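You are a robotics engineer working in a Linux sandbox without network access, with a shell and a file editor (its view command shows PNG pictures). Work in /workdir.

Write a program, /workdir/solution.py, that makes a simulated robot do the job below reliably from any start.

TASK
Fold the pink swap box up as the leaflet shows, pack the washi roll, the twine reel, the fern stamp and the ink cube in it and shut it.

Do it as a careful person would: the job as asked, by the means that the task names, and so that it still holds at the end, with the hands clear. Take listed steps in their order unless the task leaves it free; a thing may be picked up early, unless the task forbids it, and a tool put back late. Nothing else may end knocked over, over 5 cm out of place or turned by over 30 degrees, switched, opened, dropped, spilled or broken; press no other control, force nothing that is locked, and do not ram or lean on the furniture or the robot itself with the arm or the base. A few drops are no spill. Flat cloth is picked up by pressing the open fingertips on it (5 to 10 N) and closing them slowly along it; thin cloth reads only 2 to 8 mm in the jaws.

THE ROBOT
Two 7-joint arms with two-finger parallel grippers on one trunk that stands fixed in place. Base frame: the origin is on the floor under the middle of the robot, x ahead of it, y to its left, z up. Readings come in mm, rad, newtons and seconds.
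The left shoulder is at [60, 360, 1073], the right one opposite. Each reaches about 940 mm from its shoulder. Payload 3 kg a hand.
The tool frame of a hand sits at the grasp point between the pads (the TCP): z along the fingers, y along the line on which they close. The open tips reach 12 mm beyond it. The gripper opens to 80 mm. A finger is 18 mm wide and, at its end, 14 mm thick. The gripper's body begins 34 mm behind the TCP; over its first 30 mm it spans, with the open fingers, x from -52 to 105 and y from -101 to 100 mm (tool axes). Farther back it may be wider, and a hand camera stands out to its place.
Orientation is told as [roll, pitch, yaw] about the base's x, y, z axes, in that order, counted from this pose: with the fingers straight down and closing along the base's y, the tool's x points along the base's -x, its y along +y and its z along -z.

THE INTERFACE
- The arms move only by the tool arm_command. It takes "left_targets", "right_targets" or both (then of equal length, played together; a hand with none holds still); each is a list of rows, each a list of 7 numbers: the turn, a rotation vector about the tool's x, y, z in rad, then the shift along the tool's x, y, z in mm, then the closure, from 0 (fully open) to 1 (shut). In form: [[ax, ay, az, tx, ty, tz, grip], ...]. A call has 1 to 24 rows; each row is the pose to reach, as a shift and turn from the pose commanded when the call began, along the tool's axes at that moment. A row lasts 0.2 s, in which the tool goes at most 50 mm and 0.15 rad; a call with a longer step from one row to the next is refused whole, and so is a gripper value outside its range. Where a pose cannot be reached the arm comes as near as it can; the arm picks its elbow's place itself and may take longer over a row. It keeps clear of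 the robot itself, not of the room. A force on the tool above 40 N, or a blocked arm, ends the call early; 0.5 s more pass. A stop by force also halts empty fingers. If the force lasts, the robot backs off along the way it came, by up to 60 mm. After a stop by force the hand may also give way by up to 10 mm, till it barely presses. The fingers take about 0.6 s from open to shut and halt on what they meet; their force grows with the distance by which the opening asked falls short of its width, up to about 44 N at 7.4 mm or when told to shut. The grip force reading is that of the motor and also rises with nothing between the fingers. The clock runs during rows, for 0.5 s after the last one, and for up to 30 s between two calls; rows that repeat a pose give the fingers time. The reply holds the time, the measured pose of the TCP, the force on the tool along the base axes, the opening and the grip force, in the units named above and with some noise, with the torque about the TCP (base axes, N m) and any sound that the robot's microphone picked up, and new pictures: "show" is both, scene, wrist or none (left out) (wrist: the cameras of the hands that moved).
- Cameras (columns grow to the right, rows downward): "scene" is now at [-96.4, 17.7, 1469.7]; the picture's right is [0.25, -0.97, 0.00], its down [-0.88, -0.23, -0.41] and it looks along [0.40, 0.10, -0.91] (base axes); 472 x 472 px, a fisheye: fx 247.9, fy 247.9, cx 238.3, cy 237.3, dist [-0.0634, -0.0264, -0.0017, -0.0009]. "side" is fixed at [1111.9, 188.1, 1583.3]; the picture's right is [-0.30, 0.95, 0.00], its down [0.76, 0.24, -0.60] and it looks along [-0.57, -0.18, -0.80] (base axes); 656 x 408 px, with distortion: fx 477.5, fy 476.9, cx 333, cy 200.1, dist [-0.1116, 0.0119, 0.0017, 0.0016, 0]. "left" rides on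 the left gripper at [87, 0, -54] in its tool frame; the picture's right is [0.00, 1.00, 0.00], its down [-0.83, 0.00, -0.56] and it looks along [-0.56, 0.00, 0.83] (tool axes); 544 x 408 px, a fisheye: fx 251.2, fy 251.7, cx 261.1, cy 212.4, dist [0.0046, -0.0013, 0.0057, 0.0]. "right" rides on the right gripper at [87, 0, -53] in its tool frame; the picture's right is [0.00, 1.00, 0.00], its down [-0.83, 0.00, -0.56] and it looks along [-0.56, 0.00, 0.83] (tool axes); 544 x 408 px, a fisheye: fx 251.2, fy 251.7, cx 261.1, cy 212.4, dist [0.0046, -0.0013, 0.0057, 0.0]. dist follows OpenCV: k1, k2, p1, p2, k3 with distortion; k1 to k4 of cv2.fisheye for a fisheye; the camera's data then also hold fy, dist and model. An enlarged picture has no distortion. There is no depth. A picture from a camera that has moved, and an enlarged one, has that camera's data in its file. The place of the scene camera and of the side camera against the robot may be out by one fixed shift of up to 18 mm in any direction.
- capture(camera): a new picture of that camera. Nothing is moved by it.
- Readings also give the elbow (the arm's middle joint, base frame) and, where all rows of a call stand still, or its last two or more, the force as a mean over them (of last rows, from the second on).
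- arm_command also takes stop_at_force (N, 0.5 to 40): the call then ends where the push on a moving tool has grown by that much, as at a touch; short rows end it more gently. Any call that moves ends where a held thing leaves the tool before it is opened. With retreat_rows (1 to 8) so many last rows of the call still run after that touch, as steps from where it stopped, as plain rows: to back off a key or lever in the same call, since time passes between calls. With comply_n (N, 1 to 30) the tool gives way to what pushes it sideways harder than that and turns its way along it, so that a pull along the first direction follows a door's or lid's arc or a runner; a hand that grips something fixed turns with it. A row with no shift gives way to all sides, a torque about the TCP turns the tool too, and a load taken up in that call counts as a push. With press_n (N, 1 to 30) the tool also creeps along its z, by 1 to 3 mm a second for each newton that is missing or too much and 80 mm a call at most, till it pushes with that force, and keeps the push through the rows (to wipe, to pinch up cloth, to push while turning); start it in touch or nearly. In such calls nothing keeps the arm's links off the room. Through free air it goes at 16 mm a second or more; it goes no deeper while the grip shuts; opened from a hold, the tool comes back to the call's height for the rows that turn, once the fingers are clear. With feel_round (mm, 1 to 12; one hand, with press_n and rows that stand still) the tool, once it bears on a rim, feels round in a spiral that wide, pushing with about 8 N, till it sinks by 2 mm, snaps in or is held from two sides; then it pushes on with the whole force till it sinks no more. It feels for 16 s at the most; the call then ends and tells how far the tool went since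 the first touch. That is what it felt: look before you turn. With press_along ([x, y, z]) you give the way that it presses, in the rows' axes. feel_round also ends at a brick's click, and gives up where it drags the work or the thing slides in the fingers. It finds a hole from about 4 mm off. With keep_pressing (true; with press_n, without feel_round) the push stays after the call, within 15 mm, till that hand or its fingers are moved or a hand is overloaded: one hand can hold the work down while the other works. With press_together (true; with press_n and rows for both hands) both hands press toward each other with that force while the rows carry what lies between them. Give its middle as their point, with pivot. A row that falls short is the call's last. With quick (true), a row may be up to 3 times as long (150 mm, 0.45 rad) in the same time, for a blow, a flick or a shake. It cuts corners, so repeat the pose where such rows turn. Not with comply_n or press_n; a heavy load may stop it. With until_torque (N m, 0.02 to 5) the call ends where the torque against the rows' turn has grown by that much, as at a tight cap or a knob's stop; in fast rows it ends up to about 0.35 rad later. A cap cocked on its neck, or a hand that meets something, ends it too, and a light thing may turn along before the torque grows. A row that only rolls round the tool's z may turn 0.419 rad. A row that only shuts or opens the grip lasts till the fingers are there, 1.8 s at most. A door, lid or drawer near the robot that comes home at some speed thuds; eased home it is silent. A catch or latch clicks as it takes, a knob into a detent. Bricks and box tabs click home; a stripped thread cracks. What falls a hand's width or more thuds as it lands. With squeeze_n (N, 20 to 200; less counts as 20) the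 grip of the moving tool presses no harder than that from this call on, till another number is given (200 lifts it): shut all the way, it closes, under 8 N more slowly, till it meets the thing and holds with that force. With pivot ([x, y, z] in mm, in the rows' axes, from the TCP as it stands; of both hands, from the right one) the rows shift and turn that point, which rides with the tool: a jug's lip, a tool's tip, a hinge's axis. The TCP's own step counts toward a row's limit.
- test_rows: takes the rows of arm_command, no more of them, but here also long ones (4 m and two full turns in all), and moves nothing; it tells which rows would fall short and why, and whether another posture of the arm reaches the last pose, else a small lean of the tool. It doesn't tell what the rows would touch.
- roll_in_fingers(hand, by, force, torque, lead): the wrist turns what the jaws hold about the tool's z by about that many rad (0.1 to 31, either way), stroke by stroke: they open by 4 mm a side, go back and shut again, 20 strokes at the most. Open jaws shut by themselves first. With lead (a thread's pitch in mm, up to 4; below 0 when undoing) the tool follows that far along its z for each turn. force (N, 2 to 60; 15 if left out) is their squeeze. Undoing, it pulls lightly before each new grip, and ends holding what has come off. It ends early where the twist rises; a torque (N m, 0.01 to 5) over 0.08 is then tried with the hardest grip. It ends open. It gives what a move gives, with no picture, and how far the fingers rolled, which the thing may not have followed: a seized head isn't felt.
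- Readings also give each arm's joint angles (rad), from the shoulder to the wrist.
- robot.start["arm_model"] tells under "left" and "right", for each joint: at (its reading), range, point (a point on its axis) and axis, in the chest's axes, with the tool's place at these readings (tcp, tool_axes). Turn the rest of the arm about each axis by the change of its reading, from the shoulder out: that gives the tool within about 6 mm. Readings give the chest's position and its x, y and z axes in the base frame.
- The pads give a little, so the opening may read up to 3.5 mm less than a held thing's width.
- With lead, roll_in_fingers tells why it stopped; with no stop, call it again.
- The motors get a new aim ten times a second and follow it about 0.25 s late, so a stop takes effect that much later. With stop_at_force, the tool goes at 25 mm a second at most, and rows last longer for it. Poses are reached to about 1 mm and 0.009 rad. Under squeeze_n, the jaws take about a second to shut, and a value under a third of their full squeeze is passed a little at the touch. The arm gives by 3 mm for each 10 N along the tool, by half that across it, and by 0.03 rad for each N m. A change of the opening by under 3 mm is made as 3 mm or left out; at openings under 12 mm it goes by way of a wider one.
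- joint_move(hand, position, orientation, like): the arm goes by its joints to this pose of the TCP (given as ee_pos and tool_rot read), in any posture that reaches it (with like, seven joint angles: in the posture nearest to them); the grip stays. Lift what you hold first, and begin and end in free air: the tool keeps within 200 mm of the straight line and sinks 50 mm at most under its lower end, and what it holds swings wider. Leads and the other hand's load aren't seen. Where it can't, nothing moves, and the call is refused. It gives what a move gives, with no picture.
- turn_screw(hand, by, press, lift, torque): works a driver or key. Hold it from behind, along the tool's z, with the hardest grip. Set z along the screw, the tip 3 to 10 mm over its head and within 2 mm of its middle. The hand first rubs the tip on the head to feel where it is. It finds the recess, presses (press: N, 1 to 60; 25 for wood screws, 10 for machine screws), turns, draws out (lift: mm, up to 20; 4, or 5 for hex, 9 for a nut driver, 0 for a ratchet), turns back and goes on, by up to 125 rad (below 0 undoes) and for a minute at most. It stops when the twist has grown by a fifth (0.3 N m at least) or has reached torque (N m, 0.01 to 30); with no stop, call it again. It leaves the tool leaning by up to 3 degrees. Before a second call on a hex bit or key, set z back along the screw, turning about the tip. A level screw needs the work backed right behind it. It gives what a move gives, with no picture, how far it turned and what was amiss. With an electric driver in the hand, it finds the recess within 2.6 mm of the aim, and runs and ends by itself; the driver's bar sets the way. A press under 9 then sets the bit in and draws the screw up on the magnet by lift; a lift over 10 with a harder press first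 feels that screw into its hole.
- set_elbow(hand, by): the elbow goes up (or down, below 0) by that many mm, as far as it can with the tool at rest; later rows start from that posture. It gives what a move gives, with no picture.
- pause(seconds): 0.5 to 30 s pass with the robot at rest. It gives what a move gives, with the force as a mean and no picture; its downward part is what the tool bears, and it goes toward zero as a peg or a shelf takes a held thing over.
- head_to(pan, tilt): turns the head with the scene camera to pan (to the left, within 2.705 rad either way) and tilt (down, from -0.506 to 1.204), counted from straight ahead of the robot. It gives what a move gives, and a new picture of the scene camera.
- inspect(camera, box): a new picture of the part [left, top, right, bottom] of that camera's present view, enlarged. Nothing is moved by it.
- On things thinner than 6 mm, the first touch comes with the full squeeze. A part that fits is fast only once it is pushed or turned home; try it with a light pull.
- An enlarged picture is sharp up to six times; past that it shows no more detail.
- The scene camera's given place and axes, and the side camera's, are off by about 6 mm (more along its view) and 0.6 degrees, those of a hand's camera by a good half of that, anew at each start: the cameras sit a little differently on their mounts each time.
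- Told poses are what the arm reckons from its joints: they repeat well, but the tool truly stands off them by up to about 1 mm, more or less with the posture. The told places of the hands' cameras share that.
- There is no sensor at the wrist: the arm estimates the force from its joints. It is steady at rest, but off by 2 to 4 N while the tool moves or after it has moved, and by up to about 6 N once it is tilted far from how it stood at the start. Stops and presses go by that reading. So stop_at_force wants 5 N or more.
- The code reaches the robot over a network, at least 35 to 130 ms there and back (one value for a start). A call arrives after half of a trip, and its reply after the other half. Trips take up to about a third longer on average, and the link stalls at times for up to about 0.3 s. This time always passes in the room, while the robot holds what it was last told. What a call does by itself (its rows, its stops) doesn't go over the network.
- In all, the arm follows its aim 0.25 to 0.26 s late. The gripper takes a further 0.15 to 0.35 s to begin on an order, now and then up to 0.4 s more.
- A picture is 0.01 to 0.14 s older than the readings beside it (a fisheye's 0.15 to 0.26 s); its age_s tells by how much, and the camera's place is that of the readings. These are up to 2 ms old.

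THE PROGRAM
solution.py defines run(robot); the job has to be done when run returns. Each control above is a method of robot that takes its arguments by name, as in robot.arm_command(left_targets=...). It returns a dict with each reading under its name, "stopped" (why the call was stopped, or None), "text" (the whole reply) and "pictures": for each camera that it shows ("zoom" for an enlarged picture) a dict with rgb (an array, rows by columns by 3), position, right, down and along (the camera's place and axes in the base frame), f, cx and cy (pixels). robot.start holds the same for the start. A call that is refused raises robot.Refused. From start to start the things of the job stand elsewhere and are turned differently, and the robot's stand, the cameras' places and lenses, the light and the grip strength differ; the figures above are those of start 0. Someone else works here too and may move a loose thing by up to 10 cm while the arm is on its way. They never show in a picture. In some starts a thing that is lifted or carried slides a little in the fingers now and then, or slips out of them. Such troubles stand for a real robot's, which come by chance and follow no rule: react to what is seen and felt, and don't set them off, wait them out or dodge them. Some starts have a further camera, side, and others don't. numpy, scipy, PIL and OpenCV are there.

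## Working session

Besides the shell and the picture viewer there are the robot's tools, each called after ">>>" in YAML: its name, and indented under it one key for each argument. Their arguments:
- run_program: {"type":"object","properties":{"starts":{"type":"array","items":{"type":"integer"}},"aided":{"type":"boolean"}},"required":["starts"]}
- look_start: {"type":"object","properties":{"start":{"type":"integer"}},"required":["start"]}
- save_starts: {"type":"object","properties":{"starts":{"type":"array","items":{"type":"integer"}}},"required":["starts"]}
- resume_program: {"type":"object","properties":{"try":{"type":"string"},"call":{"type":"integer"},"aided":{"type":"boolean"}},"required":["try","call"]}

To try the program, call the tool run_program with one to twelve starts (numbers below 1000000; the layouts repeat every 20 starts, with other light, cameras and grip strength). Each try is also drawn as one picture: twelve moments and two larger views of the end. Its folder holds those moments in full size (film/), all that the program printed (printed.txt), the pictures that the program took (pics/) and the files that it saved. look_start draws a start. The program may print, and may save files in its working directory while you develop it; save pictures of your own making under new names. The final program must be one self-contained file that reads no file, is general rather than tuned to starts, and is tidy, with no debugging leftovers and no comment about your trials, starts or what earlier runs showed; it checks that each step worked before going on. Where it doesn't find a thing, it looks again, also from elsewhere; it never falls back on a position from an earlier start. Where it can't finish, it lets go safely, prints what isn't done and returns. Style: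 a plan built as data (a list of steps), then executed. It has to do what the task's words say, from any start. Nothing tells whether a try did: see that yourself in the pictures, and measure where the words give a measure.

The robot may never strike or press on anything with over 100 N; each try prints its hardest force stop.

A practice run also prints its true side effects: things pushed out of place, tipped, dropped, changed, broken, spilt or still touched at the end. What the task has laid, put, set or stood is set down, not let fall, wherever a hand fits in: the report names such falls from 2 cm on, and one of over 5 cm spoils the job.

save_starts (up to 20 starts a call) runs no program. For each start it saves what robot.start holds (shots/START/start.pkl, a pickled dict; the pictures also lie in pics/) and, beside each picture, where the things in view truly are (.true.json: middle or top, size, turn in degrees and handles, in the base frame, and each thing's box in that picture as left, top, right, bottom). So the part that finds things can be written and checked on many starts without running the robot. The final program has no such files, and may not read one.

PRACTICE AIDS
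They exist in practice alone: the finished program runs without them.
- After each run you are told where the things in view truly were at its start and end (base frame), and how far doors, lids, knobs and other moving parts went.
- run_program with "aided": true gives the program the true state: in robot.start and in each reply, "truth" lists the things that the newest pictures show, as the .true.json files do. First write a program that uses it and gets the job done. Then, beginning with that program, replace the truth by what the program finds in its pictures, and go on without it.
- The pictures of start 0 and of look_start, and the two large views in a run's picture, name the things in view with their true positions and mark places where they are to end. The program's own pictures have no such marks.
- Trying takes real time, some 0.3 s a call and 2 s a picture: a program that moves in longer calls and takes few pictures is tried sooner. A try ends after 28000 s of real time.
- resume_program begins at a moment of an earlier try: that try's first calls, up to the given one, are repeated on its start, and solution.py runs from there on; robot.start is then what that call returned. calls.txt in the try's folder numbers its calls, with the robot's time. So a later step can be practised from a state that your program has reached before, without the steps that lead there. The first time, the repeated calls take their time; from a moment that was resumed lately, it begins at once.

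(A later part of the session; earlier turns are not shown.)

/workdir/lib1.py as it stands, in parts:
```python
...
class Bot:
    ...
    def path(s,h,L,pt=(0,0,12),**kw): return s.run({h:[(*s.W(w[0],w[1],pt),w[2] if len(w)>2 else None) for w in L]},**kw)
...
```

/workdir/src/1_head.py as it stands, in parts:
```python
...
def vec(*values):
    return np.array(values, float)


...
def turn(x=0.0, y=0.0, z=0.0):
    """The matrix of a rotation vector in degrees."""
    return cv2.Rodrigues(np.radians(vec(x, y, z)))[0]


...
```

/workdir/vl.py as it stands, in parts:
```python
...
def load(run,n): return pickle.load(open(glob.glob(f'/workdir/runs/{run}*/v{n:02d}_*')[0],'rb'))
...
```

```bash
cd /workdir; cat src/5_job.py
```

```text
# ---------------------------------------------------------------------------------------------- the job

CRUISE = 150                                # fingertips this high over the table clear the open box
SHORTEST_REACH = 480                        # nearer than this the left wrist cannot turn to the box


class Station(NamedTuple):
    """Where the box's middle should stand for a part of the work."""
    x: float                                # what suits the arms best
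    y: float
    depth: tuple                            # least and greatest distance from the table's edge
    room: float                             # least distance from the tray


STATIONS = {
    'blank': Station(0, 170, (40, 40), 205),
    'ears': Station(SHORTEST_REACH, 170, (40, 122), 205),
    'lid': Station(0, 60, (42, 42), 105),
    'goods': Station(520, 60, (82, 130), 98),
    'shutting': Station(520, 130, (82, 130), 170),
}


class Job:
    """What is known of the scene, and moves that are given in the box frame."""

    def __init__(self, robot):
        self.arms = Arms(robot)
        self.sight = Sight(robot)
        self.drag_gain = 1.1
        self.packed = set()
        self.attempt = 0

    @property
    def angle(self):
        return self.sight.angles

    def pose(self, point, axes, by=TIP, width=None, place=None):
        """The pose that puts the tool's point `by` at a point of the box frame."""
        x, y, yaw = self.sight.place if place is None else place
        frame = turn(z=yaw)
        return Pose(vec(x, y, self.sight.table) + frame @ (vec(*point) - axes @ by), frame @ axes, width)

    def go(self, hand, point, axes, by=TIP, width=None, **options):
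        return self.arms.go(hand, self.pose(point, axes, by, width), **options)

    def fly(self, hand, point, axes, by=TIP, width=None, height=CRUISE):
        self.arms.fly(hand, self.pose(point, axes, by, width), self.sight.table + height)

    def rise(self, hand, height=CRUISE):
        self.arms.rise(hand, self.sight.table + height)

    def press(self, hand, point, axes, newtons, width, by=TIP, keep=True):
        """Comes down on the card at a point and pins it there."""
        point = vec(*point)
        self.fly(hand, point + 55 * UP, axes, by, width)
        self.go(hand, point + 6 * UP, axes, by, step=15)
        self.go(hand, point - 5 * UP, axes, by, step=2, stop_at_force=6)
        self.arms.bear(hand, newtons, keep)
        if abs(self.arms.measured(hand).position[2] - self.pose(point, axes, by).position[2]) > 6:
            raise Trouble('the card is not where the hand was to hold it')

    def stand_back(self):
        """Takes the hands to where their cameras see the whole box, one from each end."""
        inward = max(0.0, SHORTEST_REACH - self.sight.place[0])
        posts = {'left': self.pose((inward, 240, CRUISE + 10), attitude(-90), width=FULL_OPENING),
                 'right': self.pose((0, -180, CRUISE + 10), attitude(90), width=FULL_OPENING)}
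        for hand in HANDS:
            self.rise(hand)
        for hand in sorted(HANDS, key=lambda h: np.linalg.norm(self.arms.aim[h].position - posts[OTHER[h]].position)):
            self.arms.fly(hand, posts[hand], self.sight.table + CRUISE)

    def look(self, loose):
        """Finds the box anew, and the angles of the creases that may have moved."""
        self.stand_back()
        self.sight.find_box([self.sight.view(hand) for hand in HANDS], loose)

    def let_go(self):
        """Frees both hands from whatever they were at."""
        self.arms.carrying = False
        for hand in HANDS:
            try:
                self.arms.settle(hand)
                if 4 < self.arms.opening(hand) < 50:
                    self.arms.jaws(hand, self.arms.opening(hand) + 10, squeeze_n=200)
                self.rise(hand)
            except Trouble as trouble:
                print(f'The {hand} hand could not rise: {trouble}')

    def station(self, name):
        """Where on the table the box has to stand for a part of the work, as x, y and yaw."""
        station = STATIONS[name]
        y = max(station.y, self.sight.tray_end + station.room)
        edge = self.sight.edge_at(y)
        return vec(np.clip(station.x, edge + station.depth[0], edge + station.depth[1]), y, self.sight.edge_yaw)

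    def stands_at(self, name):
        return bool(np.all(abs(self.sight.place - self.station(name)) < (5, 14, 2.5)))

    def within_reach(self, name):
        return self.sight.place[0] > min(self.station(name)[0], SHORTEST_REACH) - 15

    def overhangs(self, name):
        return bool(np.all(abs(self.sight.place - self.station(name)) < (9, 25, 4)))

    def back_is_creased(self):
        return self.angle['back wall'] + self.angle['lid'] > 6

    def holds(self, item):
        return item.name in self.packed


def survey(job):
    """Finds the blank, the table and the tray, and trues both hand cameras on the blank."""
    job.sight.spot_blank()
    x, y, _ = job.sight.place
    middle = vec(np.clip(x, 520, 590), np.clip(y, 60, 170), 0)
    views = []
    for hand, point, axes in (('right', (-60, -300, 200), attitude(45)),
                              ('left', (0, 60, 190), attitude(0)),
                              ('left', (60, 80, 190), attitude(180)),
                              ('left', (30, 240, 170), attitude(-90)),
                              ('right', (0, -100, 190), attitude(0)),
                              ('right', (0, -60, 190), attitude(180, -15, 0)),
                              ('right', (30, -180, 170), attitude(90))):
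        job.arms.fly(hand, job.pose(point, axes, width=FULL_OPENING, place=middle), job.sight.table + 170)
        views.append(job.sight.view(hand))
    job.sight.calibrate(views)
    job.arms.fly('right', job.pose((-30, -300, 190), attitude(0), place=middle), job.sight.table + 170)
    job.sight.find_tray(job.sight.view('right'))


def drag_blank(job, station):
    """Slides the blank under the open fingertips of the left hand."""
    before, goal = job.sight.place.copy(), job.station(station)
    way = goal - before
    if way[0] < -60:
        way[0] += 15                        # a long way toward the table's edge ends short of it
    length = np.hypot(*way[:2])
    asked = way * job.drag_gain + vec(*way[:2] / max(length, 3), np.clip(way[2], -1.2, 1.2))
    job.press('left', (10, 20, CARD), attitude(0), 10, FULL_OPENING, keep=False)
    moved = job.arms.aim['left'].turned(turn(z=asked[2]), vec(*before[:2], 0))
    job.arms.go('left', moved._replace(position=moved.position + vec(*asked[:2], 0)), step=6, swing=1.7)
    job.drag_gain = 1.2


def grip_front_wall(job):
    job.fly('right', (0, FRONT_MIDDLE, 70), attitude(180), width=30)
    if not job.go('right', (0, FRONT_MIDDLE, 24), attitude(180), stop_at_force=10):
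        raise Trouble('the fingers did not pass the front wall')
    job.arms.jaws('right', 0, squeeze_n=30)
    if not 6 < job.arms.opening('right') < 14:
        raise Trouble('the front wall is not in the jaws')


def free_front_wall(job):
    job.arms.jaws('right', 28, squeeze_n=200)
    job.rise('right')


def move_box(job, station):
    """Slides the box by its front wall."""
    goal = job.station(station)
    grip_front_wall(job)
    job.arms.go('right', job.pose((0, FRONT_MIDDLE, 24), attitude(180), place=goal), step=15, swing=3, dwell=1)
    job.sight.place = goal
    free_front_wall(job)


def against(hinge, outward, angle, reach, axes):
    """Where the shut fingers' tip stands while they bear on a flap's outside, reach from its crease."""
    outward = vec(*outward, 0)
    normal = outward * sin(angle) - UP * cos(angle)
    inward = -normal @ axes
    corner = np.tanh(inward / 0.1) * (FINGER_WIDTH / 2 - 1, FINGER_THICKNESS - 1, 0) - UP + inward
    along = np.cross(outward, UP)
    offset = axes @ corner
    offset -= offset @ along * along
    return vec(*hinge) + reach * (outward * cos(angle) + UP * sin(angle)) + normal * CARD / 2 - offset


class Flap(NamedTuple):
    """A flat flap that one hand folds over with its shut fingers while the other pins the card."""
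    hand: str
    hinge: tuple                            # the point of the crease where the fingers work
    outward: tuple
    width: float
    attitudes: tuple                        # of the hand, at the start and with the flap laid over
    fold_to: float                          # past its goal, since card springs back
    seconds: float
    holder: tuple                           # point, attitude and opening of the other hand
    rock: float = 0.0                       # tilt over the table's edge that lifts it; 0 where it overhangs


LID_HOLDER = ((-23, 193, 7), (42, -22.3, -20.1), 76)
FLAPS = {
    'far side': Flap('left', (FLOOR_X, 62), (1, 0), SIDE_WIDTH, ((0, 25, 0), (0, 25, 0)), 156, 12,
                     ((-25, -56, 6), (90, 0, -20), 76), rock=10),
    'near side': Flap('right', (-FLOOR_X, -56), (-1, 0), SIDE_WIDTH, ((180, -30, 0), (180, -30, 0)), 156, 12,
                      ((30, 37, 5), (-180, 18, 0), 68)),
    'far wing': Flap('left', (LID_X, 235), (1, 0), WING_WIDTH, ((-14, 25, 10), (-14, 25, 10)), 112, 0.5,
                     LID_HOLDER, rock=10),
    'tuck': Flap('left', (43, 268), (0, 1), TUCK_WIDTH, ((-100, 0, 23), (-100, 0, 23)), 172, 12,
                 LID_HOLDER, rock=13),
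    'near wing': Flap('right', (-LID_X, 184), (-1, 0), WING_WIDTH, ((153, -28, -8), (152, -44, -8)), 112, 0.5,
                      ((16, 195, 6), (-158, 22.3, 9), 76)),
}


def fold_flap(job, name):
    """Gets the fingers under a flap, folds it past its goal and holds it there for a while."""
    flap, arms = FLAPS[name], job.arms
    hand, holder = flap.hand, OTHER[flap.hand]
    hinge, outward, start = (*flap.hinge, CARD / 2), vec(*flap.outward, 0), attitude(*flap.attitudes[0])

    def on_flap(angle):
        first, last = np.array(flap.attitudes)
        axes = attitude(*first + (last - first) * np.interp(angle, (60, 150), (0, 1)))
        reach = flap.width * np.interp(angle, (0, 60, 130), (0.86, 0.79, 0.74))
        return job.pose(against(hinge, flap.outward, angle, reach, axes), axes)

    under = against(hinge, flap.outward, 0, flap.width - 5, start)
    lowest = abs(start[2, :2]) @ (FINGER_WIDTH / 2, FINGER_THICKNESS)
    under[2] = lowest + 1.5 if flap.rock else under[2] - 16
    outside = under + 17 * outward
    point, lean, width = flap.holder
    if hand == 'left':
        job.fly(hand, (*outside[:2], CRUISE), start, width=0)
    job.press(holder, point, attitude(*lean), 10 if flap.rock else 22, width, keep=not flap.rock)
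    if hand == 'right':
        job.fly(hand, (outside[0] - 25, -100, CRUISE), start, width=0)
        job.go(hand, (outside[0] - 25, outside[1], CRUISE), start)
    job.go(hand, outside + 45 * UP, start)
    job.go(hand, outside, start, step=20)
    if flap.rock:
        level, y = arms.aim[holder], arms.aim[holder].position[1]
        tilt = turn(*turn(z=job.sight.edge_yaw) @ (0, -flap.rock, 0))
        arms.go(holder, level.turned(tilt, vec(job.sight.edge_at(y), y, job.sight.table)), swing=2.3, dwell=2)
    job.go(hand, under, start, step=10)
    if flap.rock:
        arms.go(holder, level, swing=1.7, dwell=2)
        arms.bear(holder, 22)
    top = flap.fold_to + 6 * job.attempt
    arms.go(hand, *map(on_flap, span(30 if flap.rock else 0, top, 10)), step=6, dwell=2)
    arms.pause(flap.seconds + 5 * job.attempt)
    arms.go(hand, *map(on_flap, span(top, 0.35 * top, 20)), step=15)
    job.go(hand, vec(*hinge) + (flap.width + 12) * outward + 55 * UP, start, step=20)
    job.rise(hand)
    job.rise(holder)
    if name == 'near wing':
        job.go(hand, (-140, -20, CRUISE), attitude(130))


def fold_ears(job, end):
    """Swings the two ears of one end inward with the inside of an open finger."""
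    sy, hand, holder, yaw, hold_y = (-1, 'right', 'left', 90, 95) if end == 'front' else (1, 'left', 'right', -90, -102)
    width, axes = 40, attitude(yaw)

    def on_ear(sx, angle):
        reach = np.interp(angle, (0, 60, 90, 90.1, 150), (43, 39, 43, 30, 32))
        x, y = vec(80, EAR_Y) + reach * vec(-sin(angle), cos(angle)) + CARD / 2 * vec(cos(angle), sin(angle))
        pad = x - (FINGER_THICKNESS if angle > 90 else 0)
        return vec(sx * (pad - width / 2), sy * (y + FINGER_WIDTH / 2), 6)

    job.press(holder, (12, hold_y, CARD), attitude(-yaw), 20, 60)
    for side, sx in (('far', 1), ('near', -1)):
        if job.angle[f'{side} {end} ear'] > 76:
            continue
        start = on_ear(sx, min(job.angle[f'{side} {end} ear'], 0)) + (sx * 14, 0, 0)
        job.fly(hand, start + 60 * UP, axes, width=width, height=66)
        job.go(hand, start, axes, step=25)
        angles = (*span(0, 120, 15), 130, 140 + 4 * job.attempt)
        job.arms.go(hand, *(job.pose(on_ear(sx, a), axes) for a in angles), step=8, dwell=1)
        job.arms.pause(6 + 5 * job.attempt)
        job.arms.go(hand, *(job.pose(on_ear(sx, a), axes) for a in (130, 110, 95, 80)))
        job.rise(hand, 66)


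def square_sides(job):
    """Nudges the sides upright again after their ears have pulled them outward."""
    width, axes = 50, attitude(-90)
    job.press('right', (12, -102, CARD), attitude(90), 15, 60)
    for sx in (-1, 1):
        away, home = sx * (98 - width / 2), sx * (FLOOR_X + 0.4 - job.attempt * 2 - width / 2)
        job.fly('left', (away, 45, 22), axes, width=width, height=66)
        job.go('left', (home, 45, 22), axes, step=6, dwell=2)
        job.go('left', (away - sx * 8, 45, 22), axes, step=6)


def on_strip(roll, reach, wall=90.0):
    """The y and z of a point on the outside of the inner wall, and its normal, while it is rolled over."""
    lean = wall - 90
    top = vec(-FLOOR_Y - 43 * cos(wall), CARD / 2 + 43 * sin(wall))
    normal = vec(-cos(lean + roll), sin(lean + roll))
    point = (top + WALL_TOP * vec(sin(lean + roll / 2), cos(lean + roll / 2))
             + reach * vec(sin(lean + roll), cos(lean + roll)))
    return point + normal * CARD / 2, normal


def raise_front_wall(job):
    """Lifts the front strip from beyond the table's edge, stands it up and creases its top inward."""
    axes, corner, arms = attitude(90, 0, -25), (-7, 0, 11), job.arms
    end = job.pose((0, -170, 0), axes, by=(0, 0, 0)).position
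    x = job.sight.edge_at(end[1]) - end[0] - 25

    def lifting(angle):
        edge = vec(-FLOOR_Y - 90 * cos(angle), CARD / 2 + 90 * sin(angle)) + 12 * vec(sin(25), -cos(25))
        return job.pose((np.interp(angle, (40, 75), (x, -35)), *edge), axes, corner)

    def rolling(roll, reach, wall=90):
        return job.pose((-35, *on_strip(roll, reach, wall)[0]), axes, corner)

    job.fly('right', (x, -186, 60), axes, corner, width=0)
    job.press('left', (20, 45, CARD), attitude(-90), 20, 60)
    job.go('right', (x, -184, -15), axes, corner, step=25)
    job.go('right', (x, -167, -15), axes, corner, step=10)
    arms.go('right', *map(lifting, span(0, 60, 10)), rolling(0, 36, 75), rolling(0, 36), step=8)
    arms.go('right', *(rolling(r, np.interp(r, (30, 60, 90), (38, 34, 28))) for r in span(15, 90, 15)), step=6)
    arms.pause(5)
    arms.go('right', rolling(60, 34), job.pose((-35, -80, 85), axes, corner),
            job.pose((-35, -130, 100), axes, corner), step=10)


def lock_front_wall(job):
    """Rolls the inner wall down between the jaws and pushes its tabs into their slots."""
    arms, down, outside = job.arms, attitude(180), -FLOOR_Y - CARD / 2

    def rolling(roll, outer, lean, reach=28, wall=90):
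        """The inner finger leads the strip; the outer one stands at y = outer."""
        point, normal = on_strip(roll, reach, wall)
        closing = vec(cos(lean), -sin(lean))
        if normal @ closing < 0:
            point = point - 12 * closing
        width = (point[0] - outer) / cos(lean)
        return job.pose((0, *point), attitude(180, 0, lean), (0, -width / 2, 12), width)

    job.fly('right', (0, -160, 100), attitude(180, 0, -20), width=48)
    job.press('left', (12, 104, 6), attitude(-90, 0, 25), 15, 60)
    stages = ((50, -175, -20, 30, 40), (55, -145, -20, 30, 60), (65, -120, -20, 30, 80), (75, -104, -20, 30, 88),
              (85, -84, -20), (90, outside, -20), (105, outside, -18), (120, outside, -15),
              (135, outside, -10, 31), (150, outside, -5, 34))
    arms.go('right', rolling(*stages[0]), step=10)
    for pair in zip(stages[::2], stages[1::2]):
        arms.go('right', *(rolling(*stage) for stage in pair), step=4, swing=2.9, dwell=2)
    arms.heard = ''
    for width, z in ((21, 20), (18, 20.5), (15, 21), (12, 22), (8, 22)):
        job.go('right', (0, outside + max(width, 9) / 2, z), down, width=width, step=2, dwell=3)
    for z in span(19, 7, 2):
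        job.go('right', (0, FRONT_MIDDLE, z), down, step=2, dwell=2)
        if arms.heard.count('click') >= 2 or arms.force('right')[2] > 28:
            break
    job.go('right', (0, FRONT_MIDDLE, 21), down, step=3)
    arms.jaws('right', 40)
    job.rise('right', 70)
    if 'click' in arms.heard:
        seat_front_wall(job)
    job.go('right', (-20, -170, 100), attitude(150))


def seat_front_wall(job):
    """Presses the top of the rolled wall level."""
    job.go('right', (0, -63, 70), attitude(180), width=0, dwell=3)
    job.go('right', (0, -63, 50), attitude(180))
    for z in (42, 38, 35, 32):
        job.go('right', (0, -63, z), attitude(180), step=3, dwell=2)
        if job.arms.force('right')[2] > 24:
            break
    job.go('right', (0, -63, 70), attitude(180), step=10, dwell=1)
    job.arms.settle('right')


def behind_lid(job, back, lid, reach, x=0.0, by=TIP):
    """The left hand's pose for pushing on the outside of the lid, with back wall and lid at these angles."""
    axes = attitude(-90, 0, np.interp(back, (0, 45), (25, 40)))
    hinge = (x, FLOOR_Y + WALL * cos(back), CARD / 2 + WALL * sin(back))
    return job.pose(against(hinge, (0, 1), back + lid, reach, axes), axes, by)


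def raise_back_wall(job):
    """Stands the back wall up by the lid, then lays the lid back so that its flaps can be folded."""
    arms, start = job.arms, attitude(-90, 0, 25)
    job.fly('left', (0, 330, 60), start, width=0)
    grip_front_wall(job)
    level = arms.aim['right']
    toe = job.pose((0, -FLOOR_Y - 1, 0), start, by=(0, 0, 0)).position
    arms.go('right', level.turned(turn(*turn(z=job.sight.place[2]) @ (8, 0, 0)), toe), swing=1.7, dwell=1)
    job.go('left', (0, 330, 7), start)
    job.go('left', (0, 299, 7), start, step=10)
    arms.go('right', level, swing=1.7, dwell=1)
    rising = [behind_lid(job, a, 0, np.interp(a, (0, 20, 50), (167, 165, 130))) for a in (5, *span(10, 90, 10))]
    rising += [behind_lid(job, 90, a, 130) for a in (10, 18, 25)]
    arms.go('left', *rising, step=14, dwell=2)
    arms.pause(4)
    arms.go('left', *rising[:3:-1], behind_lid(job, 32, 0, 130), job.pose((0, 330, 130), attitude(-90, 0, 40)), step=20)

    def inside(angle):
        point = (0, FLOOR_Y + 150 * cos(angle) - 12 * sin(angle), 6 + 150 * sin(angle))
        return job.pose(point, attitude(-90, 0, np.interp(angle, (0, 50), (10, 0))))

    job.go('left', (0, 310, 225), attitude(-90, 0, 6))
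    job.go('left', (0, 150, 225), attitude(-90))
    arms.go('left', *map(inside, (62, 50, 40, 30, 20, 10, 0)), step=14, dwell=2)
    arms.go('left', *map(inside, (10, 20, 30, 40)), step=20)
    free_front_wall(job)


def pack(job, item):
    """Takes an item from where it stands and sets it down in its corner of the box."""
    arms, hand, grip_height = job.arms, 'right', 9
    spot, yaw = job.sight.find_item(job, item)
    hold = Pose(spot.foot + (grip_height + TIP[2]) * UP, attitude(yaw), item.width + 16)
    arms.fly(hand, hold.raised(item.height + 15), job.sight.table + 100)
    if not arms.go(hand, hold, stop_at_force=8):
        raise Trouble(f'the fingers met something above the {item.name}')
    arms.jaws(hand, 0, squeeze_n=20)
    if abs(arms.opening(hand) - item.width + 1) > 4:
        raise Trouble(f'the {item.name} is not in the jaws')
    arms.carrying = True
    slot_yaw = wrap(item.slot_yaw, 100, 180) if item.is_round else wrap(item.slot_yaw, yaw, 180)
    goal = job.pose((*item.slot, CARD + grip_height), attitude(slot_yaw))
    arms.go(hand, hold._replace(width=0).raised(RIM + 10), step=20)
    arms.go(hand, goal.raised(RIM + 10), step=30, dwell=1)
    arms.settle(hand)
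    arms.go(hand, goal.raised(-4), stop_at_force=6)
    arms.carrying = False
    arms.jaws(hand, item.width + 6)
    arms.go(hand, goal.raised(RIM + 20), step=15, squeeze_n=200)
    job.packed.add(item.name)


def on_lid(lid, reach, off):
    """The y and z of a point reach from the lid's crease and off its outside, with the back wall up."""
    return vec(FLOOR_Y - reach * sin(lid) + off * cos(lid), CARD / 2 + WALL + reach * cos(lid) + off * sin(lid))


def guide_wings_in(job):
    """Brings the lid over, squeezes both wings inward and lowers them between the sides."""
    arms, inner, near = job.arms, 19.0, attitude(33, -30, -10)
    one_finger = (0, -(FULL_OPENING + FINGER_THICKNESS) / 2, 12)
    x = inner - FINGER_THICKNESS / 2

    def astride(lid, width, roll=24, lean=5):
        """One left finger holds the lid's ridge down, the other stands outside the far wing."""
        point = on_lid(lid, LID_LENGTH, 0) + (2, 1.6)
        return job.pose((inner, *point), attitude(-90, roll, lean), (0, -width / 2, 12), width)

    def beside(lid, out):
        """The right fingers stand outside the near wing."""
        corner = (*np.sign(near[0, :2]) * (FINGER_WIDTH / 2, FINGER_THICKNESS), 12)
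        return job.pose((-out, *on_lid(lid, 116, -19)), near, corner, 0)

    back, lid = job.angle['back wall'], job.angle['lid']
    end = FLOOR_Y + WALL * cos(back) + LID_LENGTH * cos(back + lid)
    job.fly('left', (x, end + 40, 60), attitude(-90, 0, 25), one_finger, FULL_OPENING)
    job.press('right', (0, FRONT_MIDDLE - 1, RIM), attitude(90, 0, -30), 15, 56, by=(8, 0, 12))
    job.go('left', (x, end + 40, 7), attitude(-90, 0, 25), one_finger)
    job.go('left', (x, end + 6, 7), attitude(-90, 0, 25), one_finger, step=10)
    way = [(a, 0, np.interp(a, (5, 50), (139, 130))) for a in (5, *span(10, 90, 10))]
    way += [(90, 10, 130), (90, 20, 132), (90, 30, 134), (90, 38, 136)]
    arms.go('left', *(behind_lid(job, *w, x, one_finger) for w in way), step=12, dwell=2)
    arms.go('left', astride(41, 80, 0, 38), astride(41, 80, 0, 15), astride(41, 80), step=6, dwell=1)
    job.rise('right', 62)
    job.go('right', (0, -120, 70), attitude(90, 0, -30))
    job.go('right', (-110, -110, 110), attitude(52, -20, -15), width=0)
    arms.go('right', beside(41, 115), dwell=1)
    arms.settle('right')
    arms.go('right', beside(41, 92))
    for width, out in ((68, 80), (52, 64)):
        arms.move({'left': [astride(41, width)], 'right': [beside(41, out)]}, step=3, dwell=3)
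    for angles in ((44, 47), (50, 53), (56, 59, 62)):
        arms.move({'left': [astride(a, 52) for a in angles], 'right': [beside(a, 64) for a in angles]},
                  step=4, dwell=2)
        if arms.force('left')[2] > 12:
            break
    arms.move({'left': [astride(angles[-1], 72)], 'right': [beside(angles[-1], 92)]}, step=5, dwell=2)
    job.go('right', (-120, -130, CRUISE), attitude(50, -10, -10))
    job.rise('left')


def shut_lid(job):
    """Lowers the lid with the left hand while the right one leads the tuck in behind the front wall."""
    arms, guide, corner = job.arms, attitude(90, 0, -38), (-FINGER_WIDTH / 2, 0, 12)

    def cupping(lid):
        """One finger stands behind the back wall, the other lies on the lid."""
        behind = vec(FLOOR_Y + CARD / 2 + 0.5, 33)
        points = np.array([on_lid(lid, reach, CARD / 2) for reach in span(30, 100, 0.1)])
        y, z = behind - points[np.argmin(abs(np.linalg.norm(points - behind, axis=1) - FULL_OPENING))]
        return job.pose((0, *behind), attitude(0, 0, np.degrees(np.arctan2(-z, y))),
                        (0, FULL_OPENING / 2, 12), FULL_OPENING)

    def leading(lid):
        reach, slope = np.interp(lid, (68, 80), (18, 8)), 90 + lid + 98
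        point = on_lid(lid, LID_LENGTH, 0) + reach * vec(cos(slope), sin(slope))
        return job.pose((0, *point + CARD / 2 * vec(sin(slope), -cos(slope))), guide, corner)

    now = job.angle['lid']
    first = cupping(now - 4)
    behind = turn(z=job.sight.place[2]) @ (0, 12, 0)
    if now < 80:
        job.fly('right', (0, -115, 70), guide, corner, width=0)
    arms.fly('left', first._replace(position=first.position + 2 * behind + 50 * UP), job.sight.table + CRUISE)
    arms.go('left', first._replace(position=first.position + behind), first, step=8)
    if now < 80:
        now = max(now, 68)
        arms.go('left', cupping(now), step=5, dwell=1)
        job.go('right', (0, -100, 66), guide, corner)
        arms.go('right', leading(now), step=4, dwell=2)
        angles = span(now, 81, 3)[1:]
        arms.move({'left': [cupping(a) for a in angles], 'right': [leading(a) for a in angles]}, step=2, dwell=2)
        arms.go('right', job.pose((0, -100, 75), guide, corner), job.pose((0, -150, 110), guide, corner))
    for lid in (85, 90, 94):
        arms.go('left', cupping(lid), step=3, dwell=2)
        if arms.force('left')[2] > 18:
            break
    last = arms.aim['left']
    arms.go('left', last._replace(position=last.position + behind / 2 + 8 * UP), step=5)
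```

```bash
cd /workdir; cat src/6_plan.py src/dev_pack.py src/dev_sight.py src/dev_tail.py mkd.sh vl.py vs.py; cat /tmp/c.py
```

```text
# ---------------------------------------------------------------------------------------------- the plan

@dataclass(frozen=True)
class Step:
    """A piece of the work: it is tried until the look that follows it shows that it is done."""
    name: str
    act: Callable
    arguments: tuple = ()
    goal: dict = field(default_factory=dict)        # crease: lowest and highest angle when it is done
    check: Callable = lambda job, *arguments: True  # what else has to hold
    also_moves: tuple = ()                          # further creases that the step may bend
    tries: int = 3

    def is_done(self, job):
        return (all(low <= job.angle[crease] <= high for crease, (low, high) in self.goal.items())
                and self.check(job, *self.arguments))


SIDES = ('far side', 'near side')
FRONT_EARS, BACK_EARS = ('far front ear', 'near front ear'), ('far back ear', 'near back ear')
WINGS = ('far wing', 'near wing')
LID = ('back wall', 'lid')

PLAN = [
    Step('bring the blank to the edge of the table', drag_blank, ('blank',), check=Job.stands_at, tries=7),
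    Step('fold the far side up', fold_flap, ('far side',), {'far side': (76, 110)}),
    Step('fold the near side up', fold_flap, ('near side',), {'near side': (76, 110)}),
    Step('fold the front ears in', fold_ears, ('front',), dict.fromkeys(FRONT_EARS, (76, 110)), also_moves=SIDES),
    Step('bring the back ears within reach', drag_blank, ('ears',), check=Job.within_reach, tries=5),
    Step('fold the back ears in', fold_ears, ('back',), dict.fromkeys(BACK_EARS, (76, 110)), also_moves=SIDES),
    Step('square the sides', square_sides, (), dict.fromkeys(SIDES, (82, 100))),
    Step('bring the front to the edge of the table', drag_blank, ('blank',), check=Job.overhangs, tries=6),
    Step('raise the front wall', raise_front_wall, (), {'front wall': (35, 100)},
         also_moves=('wall top', 'inner wall')),
    Step('roll the front wall over and lock it', lock_front_wall, (), {'front wall': (83, 97)},
         also_moves=('wall top', 'inner wall') + SIDES),
    Step('bring the lid within reach', move_box, ('lid',), check=Job.stands_at),
    Step('raise the back wall', raise_back_wall, check=Job.back_is_creased, also_moves=LID),
    Step('keep the lid at the edge of the table', move_box, ('lid',), check=Job.stands_at),
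    Step('fold the far wing in', fold_flap, ('far wing',), {'far wing': (40, 80)}, also_moves=LID),
    Step('fold the tuck in', fold_flap, ('tuck',), {'tuck': (80, 115)}, also_moves=LID),
    Step('fold the near wing in', fold_flap, ('near wing',), {'near wing': (40, 80)}, also_moves=LID + ('tuck',)),
    Step('move the box onto the table', move_box, ('goods',), check=Job.stands_at, also_moves=LID),
    *(Step(f'pack the {item.name}', pack, (item,), check=Job.holds, tries=5) for item in ITEMS),
    Step('move the box between the hands', move_box, ('shutting',), check=Job.stands_at, also_moves=LID),
    Step('bring the lid over, wings inside', guide_wings_in, (), {'back wall': (80, 100), 'lid': (52, 100)},
         also_moves=WINGS + ('tuck',)),
    Step('shut the lid, tuck inside', shut_lid, (), {'back wall': (84, 96), 'lid': (86, 100)}),
]


def carry_out(job, step):
    """Tries a step until it is done. Returns whether it is."""
    for job.attempt in range(step.tries):
        if step.is_done(job):
            return True
        try:
            step.act(job, *step.arguments)
        except Trouble as trouble:
            print(f'Trouble in "{step.name}": {trouble}')
            job.let_go()
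        job.look((*step.goal, *step.also_moves))
    return step.is_done(job)


def run(robot):
    job, remaining = Job(robot), list(PLAN)
    try:
        survey(job)
        while remaining and carry_out(job, remaining[0]):
            remaining.pop(0)
    except (Trouble, robot.Refused) as trouble:
        print(f'Cannot go on: {trouble}')
        job.let_go()
    if remaining:
        print('Not done: ' + '; '.join(step.name for step in remaining))
    else:
        print('The box is folded, packed and shut.')
STATIONS['flat']=Station(520,110,(122,125),182)
PLAN=[Step('drag',drag_blank,('flat',),check=Job.overhangs,tries=4),*(Step(f'pack the {item.name}', pack, (item,), check=Job.holds, tries=3) for item in ITEMS)]
_look=Job.look
def look(self,loose):
    if not self.packed and 'item' not in ''.join(TRACE[-12:]): _look(self,loose)
Job.look=look
# ---- aided stand-in for Sight (development only)
import pickle
TN={'pink swap box '+k:v for k,v in {'right side':'far side','left side':'near side','right back ear':'far back ear','left back ear':'near back ear','right front ear':'far front ear','left front ear':'near front ear','front wall':'front wall','wall top':'wall top','inner wall':'inner wall','back wall':'back wall','lid':'lid','lid flap':'tuck','right lid wing':'far wing','left lid wing':'near wing'}.items()}
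def things(r):
    t=r.get('truth') or []
    return {x['name']:x for x in (t['things'] if isinstance(t,dict) else t)}
def true_place(F):
    M={'back wall':(0,79),'front wall':(0,-79),'left side':(-74,0.5),'right side':(74,0.5)}
    b=F['pink swap box']; A=[(0,0)];B=[b['centre'][:2]]
    for k,v in M.items():
        if 'pink swap box '+k in F: A.append(v);B.append(F['pink swap box '+k]['pivot'][:2])
    A=np.array(A,float);B=np.array(B,float); a=A-A.mean(0); c=B-B.mean(0)
    yaw=np.degrees(np.arctan2((a[:,0]*c[:,1]-a[:,1]*c[:,0]).sum(),(a*c).sum())) if len(A)>1 else b['yaw']
    yaw=np.clip(yaw,b['yaw']-.5,b['yaw']+.5)
    return vec(*(B.mean(0)-turn(z=yaw)[:2,:2]@A.mean(0)),yaw)
def dproject(pic,P):
    P=np.atleast_2d(np.array(P,float))-np.array(pic['position'])
    x,y,z=P@np.array(pic['right']),P@np.array(pic['down']),P@np.array(pic['along'])
    r=np.hypot(x,y)+1e-9; th=np.arctan2(r,z)
    return np.stack([pic['f']*x/r*th+pic['cx'],pic['f']*y/r*th+pic['cy']],1)
NOM={k:86. for k in PANELS if 'side' in k or 'ear' in k}
class Sight:
    def __init__(s,robot):
        s.robot=robot; s.table=760.; s.edge_yaw=0.; s.angles={k:0. for k in PANELS if k!='floor'}; s.T=things(robot.start); s.F={}; s.place=None; s.n=0
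    def edge_at(s,y): return s.T['box leaflet']['centre'][0]-357 if not hasattr(s,'edge') else s.edge
    def view(s,cam):
        r=s.robot.capture(camera=cam); F=things(r); s.F.update(F); s.T.update(F); return dict(r['pictures'][cam],cam=cam,truth=F,reply={k:v for k,v in r.items() if k not in('pictures','truth')})
    def save(s,tag,views):
        s.n+=1; pickle.dump(dict(views=views,tag=tag,angles=dict(s.angles),place=s.place),open(f'v{s.n:02d}_{tag}.pkl','wb'))
    def take(s):
        if 'pink swap box' in s.F: s.place=true_place(s.F)
        s.angles.update({TN[k]:v['now'] for k,v in s.F.items() if k in TN}); s.F={}
    def spot_blank(s):
        pickle.dump(s.robot.start,open('start.pkl','wb'))
        s.place=true_place(s.T)
    def calibrate(s,views): s.take(); s.edge=s.edge_at(0); s.save('calib',views)
    def find_tray(s,view):
        c=np.mean([s.T[i.name]['centre'] for i in ITEMS],0); y=s.T['washi roll']['yaw']; s.tray_end=c[1]+85*(abs(cos(y))+abs(sin(y))); s.save('tray',[view]); s.F={}
    def find_box(s,views,loose):
        before=dict(s.angles); IN={v:k for k,v in TN.items()}
        for cam,at in(('side',0),('side',170),('scene',0)):
            if all(IN[k] in s.F for k in loose): break
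            v=s.robot.start['pictures'][cam]; P=vec(*s.place[:2],770)+turn(z=s.place[2])@vec(0,at,0); h,w0=v['rgb'].shape[:2]
            u,w=dproject(v,P)[0]; u=min(max(u,65),w0-65); w=min(max(w,65),h-65)
            s.F.update(things(s.robot.inspect(camera=cam,box=[int(u-64),int(w-64),int(u+64),int(w+64)])))
        for k in loose:
            if IN[k] not in s.F: print('   unseen',k); s.angles[k]=NOM.get(k,s.angles[k])
        views[0]['truth'].update(s.F)
        s.take(); s.save('box',views)
        print('   box',np.round(s.place,1),' '.join(f'{k}={v:.1f}' for k,v in s.angles.items() if k in loose or abs(v-before[k])>1.5))
    def find_item(s,job,item):
        c=np.mean([s.T[i.name]['centre'] for i in ITEMS if i.name not in job.packed],0)
        job.arms.fly('right',Pose(vec(c[0],c[1]+75,760+170),attitude(90),80),760+CRUISE); v=[s.view('right')]
        for _ in range(3):
            t=s.T[item.name]; foot=vec(*t['centre'][:2],t['foot_top_z'][0])
            yaw=wrap(t['yaw']+(45 if item.is_round else 0),90,90 if item.length==item.width else 180)
            job.arms.fly('right',Pose(foot+(item.height+15+21)*UP,attitude(yaw),80),760+100); v.append(s.view('right'))
            if np.linalg.norm(vec(*s.T[item.name]['centre'][:2])-foot[:2])<3: break
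            print('   MOVED',item.name,foot,s.T[item.name])
        s.save('item_'+item.name.split()[0],v); s.F={}
        return Spot(foot,t['yaw']),yaw

# ---- development logging
np.set_printoptions(precision=1,suppress=True,linewidth=200)
_move=Arms.move; _carry=carry_out; CUR=[None]; TRACE=[]
def move(self,paths,*a,**k):
    import traceback
    fr=[f for f in traceback.extract_stack()[:-1] if f.name not in('go','move','fly','jaws','bear','rise','press')][-1]
    try: return _move(self,paths,*a,**k)
    finally:
        r=self.reply; J=CUR[0]; line=f"{r['t']:.1f} {fr.name}:{fr.lineno}"
        for h in paths:
            m=self.measured(h); pl=J.sight.place; Q=turn(z=pl[2]).T
            line+=f" {h[0]} {Q@(m.tip-vec(pl[0],pl[1],J.sight.table))} F{Q@self.force(h)} w{r[h+'_width']}"
        ex=[l for l in r['text'].split('\n') if 'out of reach' in l or l.startswith('heard')]
        if r['stopped']: ex.append(r['stopped'][:70])
        if any('out of reach' in l for l in ex): print('   !!',fr.name,fr.lineno,ex,np.round(r['left_joint angles'],2).tolist(),np.round(r['right_joint angles'],2).tolist())
        TRACE.append(line+' '+' '.join(ex)); open('trace.txt','w').write('\n'.join(TRACE))
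Arms.move=move
_init=Job.__init__
def init(self,robot): _init(self,robot); CUR[0]=self
Job.__init__=init
def carry_out(job,step):
    if not step.is_done(job): print(f"{job.arms.reply['t']:.0f} {step.name}"); TRACE.append('== '+step.name)
    return _carry(job,step)
#!/bin/bash
# aided build
cat src/1_head.py src/2_arms.py src/3_model.py src/dev_sight.py src/5_job.py src/6_plan.py src/dev_tail.py "$@" > solution.py && python3 -m py_compile solution.py
import pickle,glob,sys,time,numpy as np,os
from PIL import Image
exec(compile(''.join(open('/workdir/src/'+f).read() for f in('1_head.py','2_arms.py','3_model.py','4a_view.py')+(('4b_sight.py',) if os.path.exists('/workdir/src/4b_sight.py') else ())),'all','exec'))
np.set_printoptions(precision=1,suppress=True,linewidth=200)
TN={'pink swap box '+k:v for k,v in {'right side':'far side','left side':'near side','right back ear':'far back ear','left back ear':'near back ear','right front ear':'far front ear','left front ear':'near front ear','front wall':'front wall','wall top':'wall top','inner wall':'inner wall','back wall':'back wall','lid':'lid','lid flap':'tuck','right lid wing':'far wing','left lid wing':'near wing'}.items()}
def load(run,n): return pickle.load(open(glob.glob(f'/workdir/runs/{run}*/v{n:02d}_*')[0],'rb'))
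def mk(v,mounts=None):
    c=v['cam']; A=np.array([v[k] for k in('right','down','along')]).T@np.array([[0,1,0],[-.829,0,-.559],[-.559,0,.829]]); tool=v.get('tool') and Pose(*v['tool']) or (Pose(vec(*v['position'])-A@(87,0,-53.5),A) if c in HANDS else None)
    return View(v,c,tool,mounts[c] if mounts else np.zeros(6))
def draw(view,shape,k=3,crop=None):
    im=cv2.resize(np.nan_to_num(view.rgb).astype(np.uint8),None,fx=k,fy=k,interpolation=cv2.INTER_CUBIC); e=shape.edges(view)
    for p,a,b,c in zip(e.pixels,e.cut,e.skyline,e.cut_shown):
        if a or b: cv2.circle(im,tuple(np.round((p+.5)*k-.5).astype(int).tolist()),1,(0,255,0) if b else (0,255,255) if c else (255,255,0),-1)
    return im if crop is None else im[crop[1]*k:crop[3]*k,crop[0]*k:crop[2]*k]
def sheet(ims,k=3):
    ims=list(ims)
    while len(ims)%k: ims.append(ims[0]*0)
    Image.fromarray(np.vstack([np.hstack(ims[i:i+k]) for i in range(0,len(ims),k)])).save('/workdir/my/a.png')
import pickle,glob,sys,numpy as np
from PIL import Image
run=glob.glob(f'runs/{sys.argv[1]}_*')[0]; ims=[]
for n in sys.argv[2].split(','):
    for v in pickle.load(open(glob.glob(f'{run}/v{int(n):02d}_*')[0],'rb'))['views']: ims.append(v['rgb'][:, 60:480] if len(sys.argv)<4 else v['rgb'])
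k=4
while len(ims)%k: ims.append(ims[0]*0)
Image.fromarray(np.vstack([np.hstack(ims[i:i+k]) for i in range(0,len(ims),k)])).save('my/a.png')
import sys; sys.path.insert(0,'/workdir')
from vl import *
for run in ['053_start0']+[f'054_start{k}' for k in (111,103,105,104,107,115)]:
    d=load(run,1); views=[mk(v) for v in d['views']]; t=time.time()
    def build(n):
        for v in views: v.remount(n[4:10] if v.camera=='left' else n[10:16])
        return Shape(np.r_[n[:3],np.zeros(14)],n[3])
    start=np.r_[d['place']+(3,-2,1),760,np.zeros(12)]
    for zs in (20,.01):
        n,sh=fit_edges(views,start,vec(20,20,10,zs,*([3,3,3,.4,.4,.4]*2)),build)
        print(run,'err',n[:3]-d['place'],'z %.1f'%n[3],'L',n[4:10],'R',n[10:],np.round(sh,2).tolist(),round(time.time()-t,1))
sheet([draw(v,build(n),2) for v in views[1:5]],2)
```

```bash
cd /workdir; cat > /tmp/d.py <<'E'
import sys; sys.path.insert(0,'/workdir')
from vl import *
d=load('053_start0',1); F={}
for v in d['views']: F.update(v['truth'])
p=d['place']; Q=turn(z=p[2]).T
print(p)
for k,t in F.items():
    if 'pink' in k:
        print(k[14:],'c',Q@(vec(*t['centre'])-vec(*p[:2],760)),'size',t.get('size'),'piv',Q@(vec(*t['pivot'])-vec(*p[:2],760)) if 'pivot' in t else '', {a:b for a,b in t.items() if a not in('name','centre','size','pivot','box','axis')})
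E
python3 /tmp/d.py | cut -c1-330; python3 /tmp/c.py
```

```text
[646.2 143.8  -0.6]
 c [-0.2  0.2  1. ] size [148.0, 158.0, 3.0] piv  {'yaw': -1.0, 'tilt': 0, 'foot_top_z': [760.0, 763.0]}
053_start0 err [-0.9 -1.6 -0.3] z 757.6 L [ 0.5 -1.2  1.5  0.3  0.  -0.2] R [-1.1  1.2  7.   0.3  0.2 -0. ] [0.92, 0.98, 1.0, 0.86, 0.96, 0.99, 0.99] 0.6
053_start0 err [-1.  -1.8 -0.4] z 760.0 L [ 0.7  0.1 -0.5  0.3  0.  -0.2] R [-0.7  2.2  4.9  0.3  0.2 -0.1] [0.91, 0.95, 1.0, 0.85, 0.97, 0.99, 0.99] 1.1
054_start111 err [ 0.1 -2.1  0.1] z 756.2 L [-1.4 -2.4  7.2  0.5  0.3  0.3] R [-1.   0.1  2.5  0.2 -0.1  0.2] [0.99, 0.99, 0.98, 0.91, 0.98, 0.99, 0.96] 0.6
054_start111 err [ 0.  -2.1  0.1] z 760.0 L [-1.2 -0.3  4.1  0.5  0.3  0.2] R [-0.5  1.6 -0.9  0.2 -0.1  0.2] [0.99, 0.99, 0.98, 0.9, 0.98, 0.99, 0.96] 1.1
054_start103 err [-1.1 -0.  -0. ] z 757.8 L [ 0.1 -0.4  8.6  0.6  0.2 -0.2] R [1.3 1.3 7.5 0.3 0.  0.3] [0.87, 0.98, 0.99, 0.99, 0.96, 0.99, 0.96] 0.6
054_start103 err [-1.1 -0.1 -0.1] z 760.0 L [ 0.3  0.8  6.7  0.6  0.2 -0.2] R [1.6 2.3 5.6 0.3 0.  0.3] [0.87, 0.98, 0.99, 0.99, 0.96, 0.99, 0.95] 1.1
054_start105 err [ 0.8 -0.9  0.1] z 759.4 L [ 0.9 -0.3  3.8  0.2  0.  -0.1] R [ 2.4 -0.4  2.1 -0.   0.2  0. ] [1.0, 0.99, 0.99, 0.91, 0.99, 0.99, 0.95] 0.6
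054_start105 err [ 0.8 -0.9  0.1] z 760.0 L [ 1.   0.1  3.3  0.2  0.  -0.1] R [ 2.5 -0.1  1.6 -0.   0.2  0. ] [1.0, 0.99, 0.99, 0.9, 0.99, 0.99, 0.95] 1.1
054_start104 err [0.7 0.1 0.2] z 753.8 L [ 2.4 -3.2  1.2 -0.  -0.4 -0. ] R [-1.1 -3.5  8.7 -0.3 -0.2  0.2] [0.92, 0.99, 0.99, 0.97, 0.89, 1.0, 0.96] 0.6
054_start104 err [ 0.7 -0.1 -0. ] z 760.0 L [ 2.9 -0.1 -4.   0.  -0.3 -0.2] R [-0.2 -1.2  3.1 -0.2 -0.1 -0. ] [0.92, 0.99, 0.99, 0.97, 0.94, 1.0, 0.96] 1.1
054_start107 err [-0.4 -0.1 -0.2] z 759.6 L [ 0.5  1.9  0.9  0.   0.1 -0.4] R [-2.9  3.   1.5  0.3  0.   0.1] [0.94, 1.0, 0.99, 0.97, 0.98, 1.0, 0.97] 0.6
054_start107 err [-0.4 -0.1 -0.2] z 760.0 L [ 0.5  2.1  0.5  0.   0.1 -0.4] R [-2.8  3.1  1.2  0.3  0.   0.1] [0.93, 1.0, 0.99, 0.97, 0.98, 1.0, 0.97] 1.1
054_start115 err [-1.  -1.3 -0.1] z 756.1 L [ 0.7 -0.1  8.9 -0.  -0.1  0.4] R [ 1.3 -1.5  7.3  0.  -0.   0.1] [0.91, 0.99, 0.99, 0.97, 0.96, 0.99, 0.98] 0.5
054_start115 err [-1.  -1.7 -0.2] z 760.0 L [1.3 1.8 5.7 0.  0.  0.3] R [ 2.5 -0.1  3.9  0.1  0.1  0. ] [0.91, 0.99, 0.99, 0.94, 0.98, 0.99, 0.98] 1.0Traceback (most recent call last):
  File "/tmp/d.py", line 9, in <module>
    print(k[14:],'c',Q@(vec(*t['centre'])-vec(*p[:2],760)),'size',t.get('size'),'piv',Q@(vec(*t['pivot'])-vec(*p[:2],760)) if 'pivot' in t else '', {a:b for a,b in t.items() if a not in('name','centre','size','pivot','box','axis')})
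                             ~^^^^^^^^^^
KeyError: 'centre'
```

```bash
cd /workdir; cat > /tmp/d.py <<'E'
import sys; sys.path.insert(0,'/workdir')
from vl import *
d=load('053_start0',1); F={}
for v in d['views']: F.update(v['truth'])
p=d['place']; Q=turn(z=p[2]).T
print(p)
for k,t in F.items():
    if 'pink' in k:
        o={a:(np.round(Q@(vec(*b)-vec(*p[:2],760)),1).tolist() if isinstance(b,list) and len(b)==3 and a not in('size','axis') else b) for a,b in t.items() if a not in('name','box','axis')}
        print(k[14:],o)
E
python3 /tmp/d.py | cut -c1-300; python3 -c "
import pickle
d=pickle.load(open('/workdir/shots/0/start.pkl','rb'))
for c,p in d['pictures'].items(): print(c,{k:v for k,v in p.items() if k!='rgb'})"
```

```text
[646.2 143.8  -0.6]
 {'centre': [-0.2, 0.2, 1.0], 'size': [148.0, 158.0, 3.0], 'yaw': -1.0, 'tilt': 0, 'foot_top_z': [760.0, 763.0]}
inside {'top': [-0.2, 2.2, 3.0], 'size': [121.0, 121.0], 'yaw': -1.0}
back wall {'centre': [-0.2, 101.2, 1.0], 'moves': 'turns', 'pivot': [0.0, 79.2, 1.0], 'now': -0.0, 'shut_open': [90.0, 0.0]}
right side {'centre': [95.8, 0.1, 1.0], 'moves': 'turns', 'pivot': [73.8, -0.1, 1.0], 'now': 0.0, 'shut_open': [90.0, 0.0]}
right back ear {'centre': [95.8, 100.1, 1.0], 'handles': [[739.0, 261.0, 761.0]], 'moves': 'turns', 'pivot': [96.1, 76.1, 1.0], 'now': 0.0, 'shut_open': [90.0, 0.0]}
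left side {'centre': [-95.2, 0.3, 1.0], 'moves': 'turns', 'pivot': [-74.2, 0.5, 1.0], 'now': 0.0, 'shut_open': [90.0, 0.0]}
left back ear {'centre': [-95.2, 100.3, 1.0], 'handles': [[561.0, 263.0, 761.0]], 'moves': 'turns', 'pivot': [-95.9, 76.3, 1.0], 'now': 0.0, 'shut_open': [90.0, 0.0]}
inner wall {'centre': [0.3, -149.8, 1.0], 'handles': [[645.0, -19.0, 761.0]], 'moves': 'turns', 'pivot': [0.0, -128.8, 1.0], 'now': 0.0, 'shut_open': [90.0, 0.0]}
front wall {'centre': [-0.2, -100.8, 1.0], 'moves': 'turns', 'pivot': [0.6, -78.8, 1.0], 'now': -0.0, 'shut_open': [90.0, 0.0]}
left front ear {'centre': [-95.2, -102.7, 1.0], 'handles': [[558.0, 21.0, 761.0]], 'moves': 'turns', 'pivot': [-96.5, -75.7, 1.0], 'now': -0.0, 'shut_open': [90.0, 0.0]}
left lid wing {'centre': [-85.1, 199.4, 1.0], 'handles': [[552.0, 354.0, 761.0]], 'moves': 'turns', 'pivot': [-69.1, 196.5, 1.0], 'now': 0.0, 'shut_open': [90.0, 0.0]}
lid {'centre': [-0.1, 196.2, 1.0], 'moves': 'turns', 'pivot': [0.6, 122.2, 1.0], 'now': 0.0, 'shut_open': [90.0, 0.0]}
right lid wing {'centre': [85.9, 199.0, 1.0], 'handles': [[745.0, 352.0, 761.0]], 'moves': 'turns', 'pivot': [69.9, 196.9, 1.0], 'now': 0.0, 'shut_open': [90.0, 0.0]}
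lid flap {'centre': [0.0, 287.2, 1.0], 'handles': [[649.0, 441.0, 761.0]], 'moves': 'turns', 'pivot': [0.2, 270.2, 1.0], 'now': 0.0, 'shut_open': [90.0, 0.0]}
wall top {'centre': [0.0, -124.8, 1.0], 'moves': 'turns', 'pivot': [-0.0, -121.8, 1.0], 'now': 0.0, 'shut_open': [90.0, 0.0]}
right front ear {'centre': [95.8, -102.9, 1.0], 'handles': [[736.0, 20.0, 761.0]], 'moves': 'turns', 'pivot': [96.5, -74.9, 1.0], 'now': -0.0, 'shut_open': [90.0, 0.0]}
scene {'position': array([ -96.4,   17.7, 1469.7]), 'right': array([ 0.2532, -0.9674,  0.    ]), 'down': array([-0.8808, -0.2306, -0.4135]), 'along': array([ 0.4   ,  0.1047, -0.9105]), 'f': 247.9, 'cx': 238.3, 'cy': 237.3, 'fy': 247.9, 'dist': array([-0.0634, -0.0264, -0.0017, -0.0009]), 'model': 'fisheye', 'age_s': 0.229}
right {'position': array([ 371.9, -291.3, 1094.6]), 'right': array([ 4.0e-04,  1.0e+00, -2.6e-03]), 'down': array([0.8275, 0.0012, 0.5614]), 'along': array([ 0.5614, -0.0024, -0.8275]), 'f': 251.2, 'cx': 261.1, 'cy': 212.4, 'fy': 251.7, 'dist': array([ 0.0046, -0.0013,  0.0057,  0.    ]), 'model': 'fisheye', 'age_s': 0.172}
left {'position': array([ 562.2,  190.1, 1063.6]), 'right': array([ 2.4e-03,  1.0e+00, -8.0e-04]), 'down': array([ 0.8268, -0.0014,  0.5626]), 'along': array([ 0.5626, -0.002 , -0.8268]), 'f': 251.2, 'cx': 261.1, 'cy': 212.4, 'fy': 251.7, 'dist': array([ 0.0046, -0.0013,  0.0057,  0.    ]), 'model': 'fisheye', 'age_s': 0.228}
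side {'position': array([1111.9,  188.1, 1583.3]), 'right': array([-0.3015,  0.9535,  0.    ]), 'down': array([ 0.7637,  0.2415, -0.5987]), 'along': array([-0.5708, -0.1805, -0.801 ]), 'f': 477.5, 'cx': 333.0, 'cy': 200.1, 'fy': 476.9, 'dist': array([-0.1116,  0.0119,  0.0017,  0.0016,  0.    ]), 'model': 'radial', 'age_s': 0.073}
```

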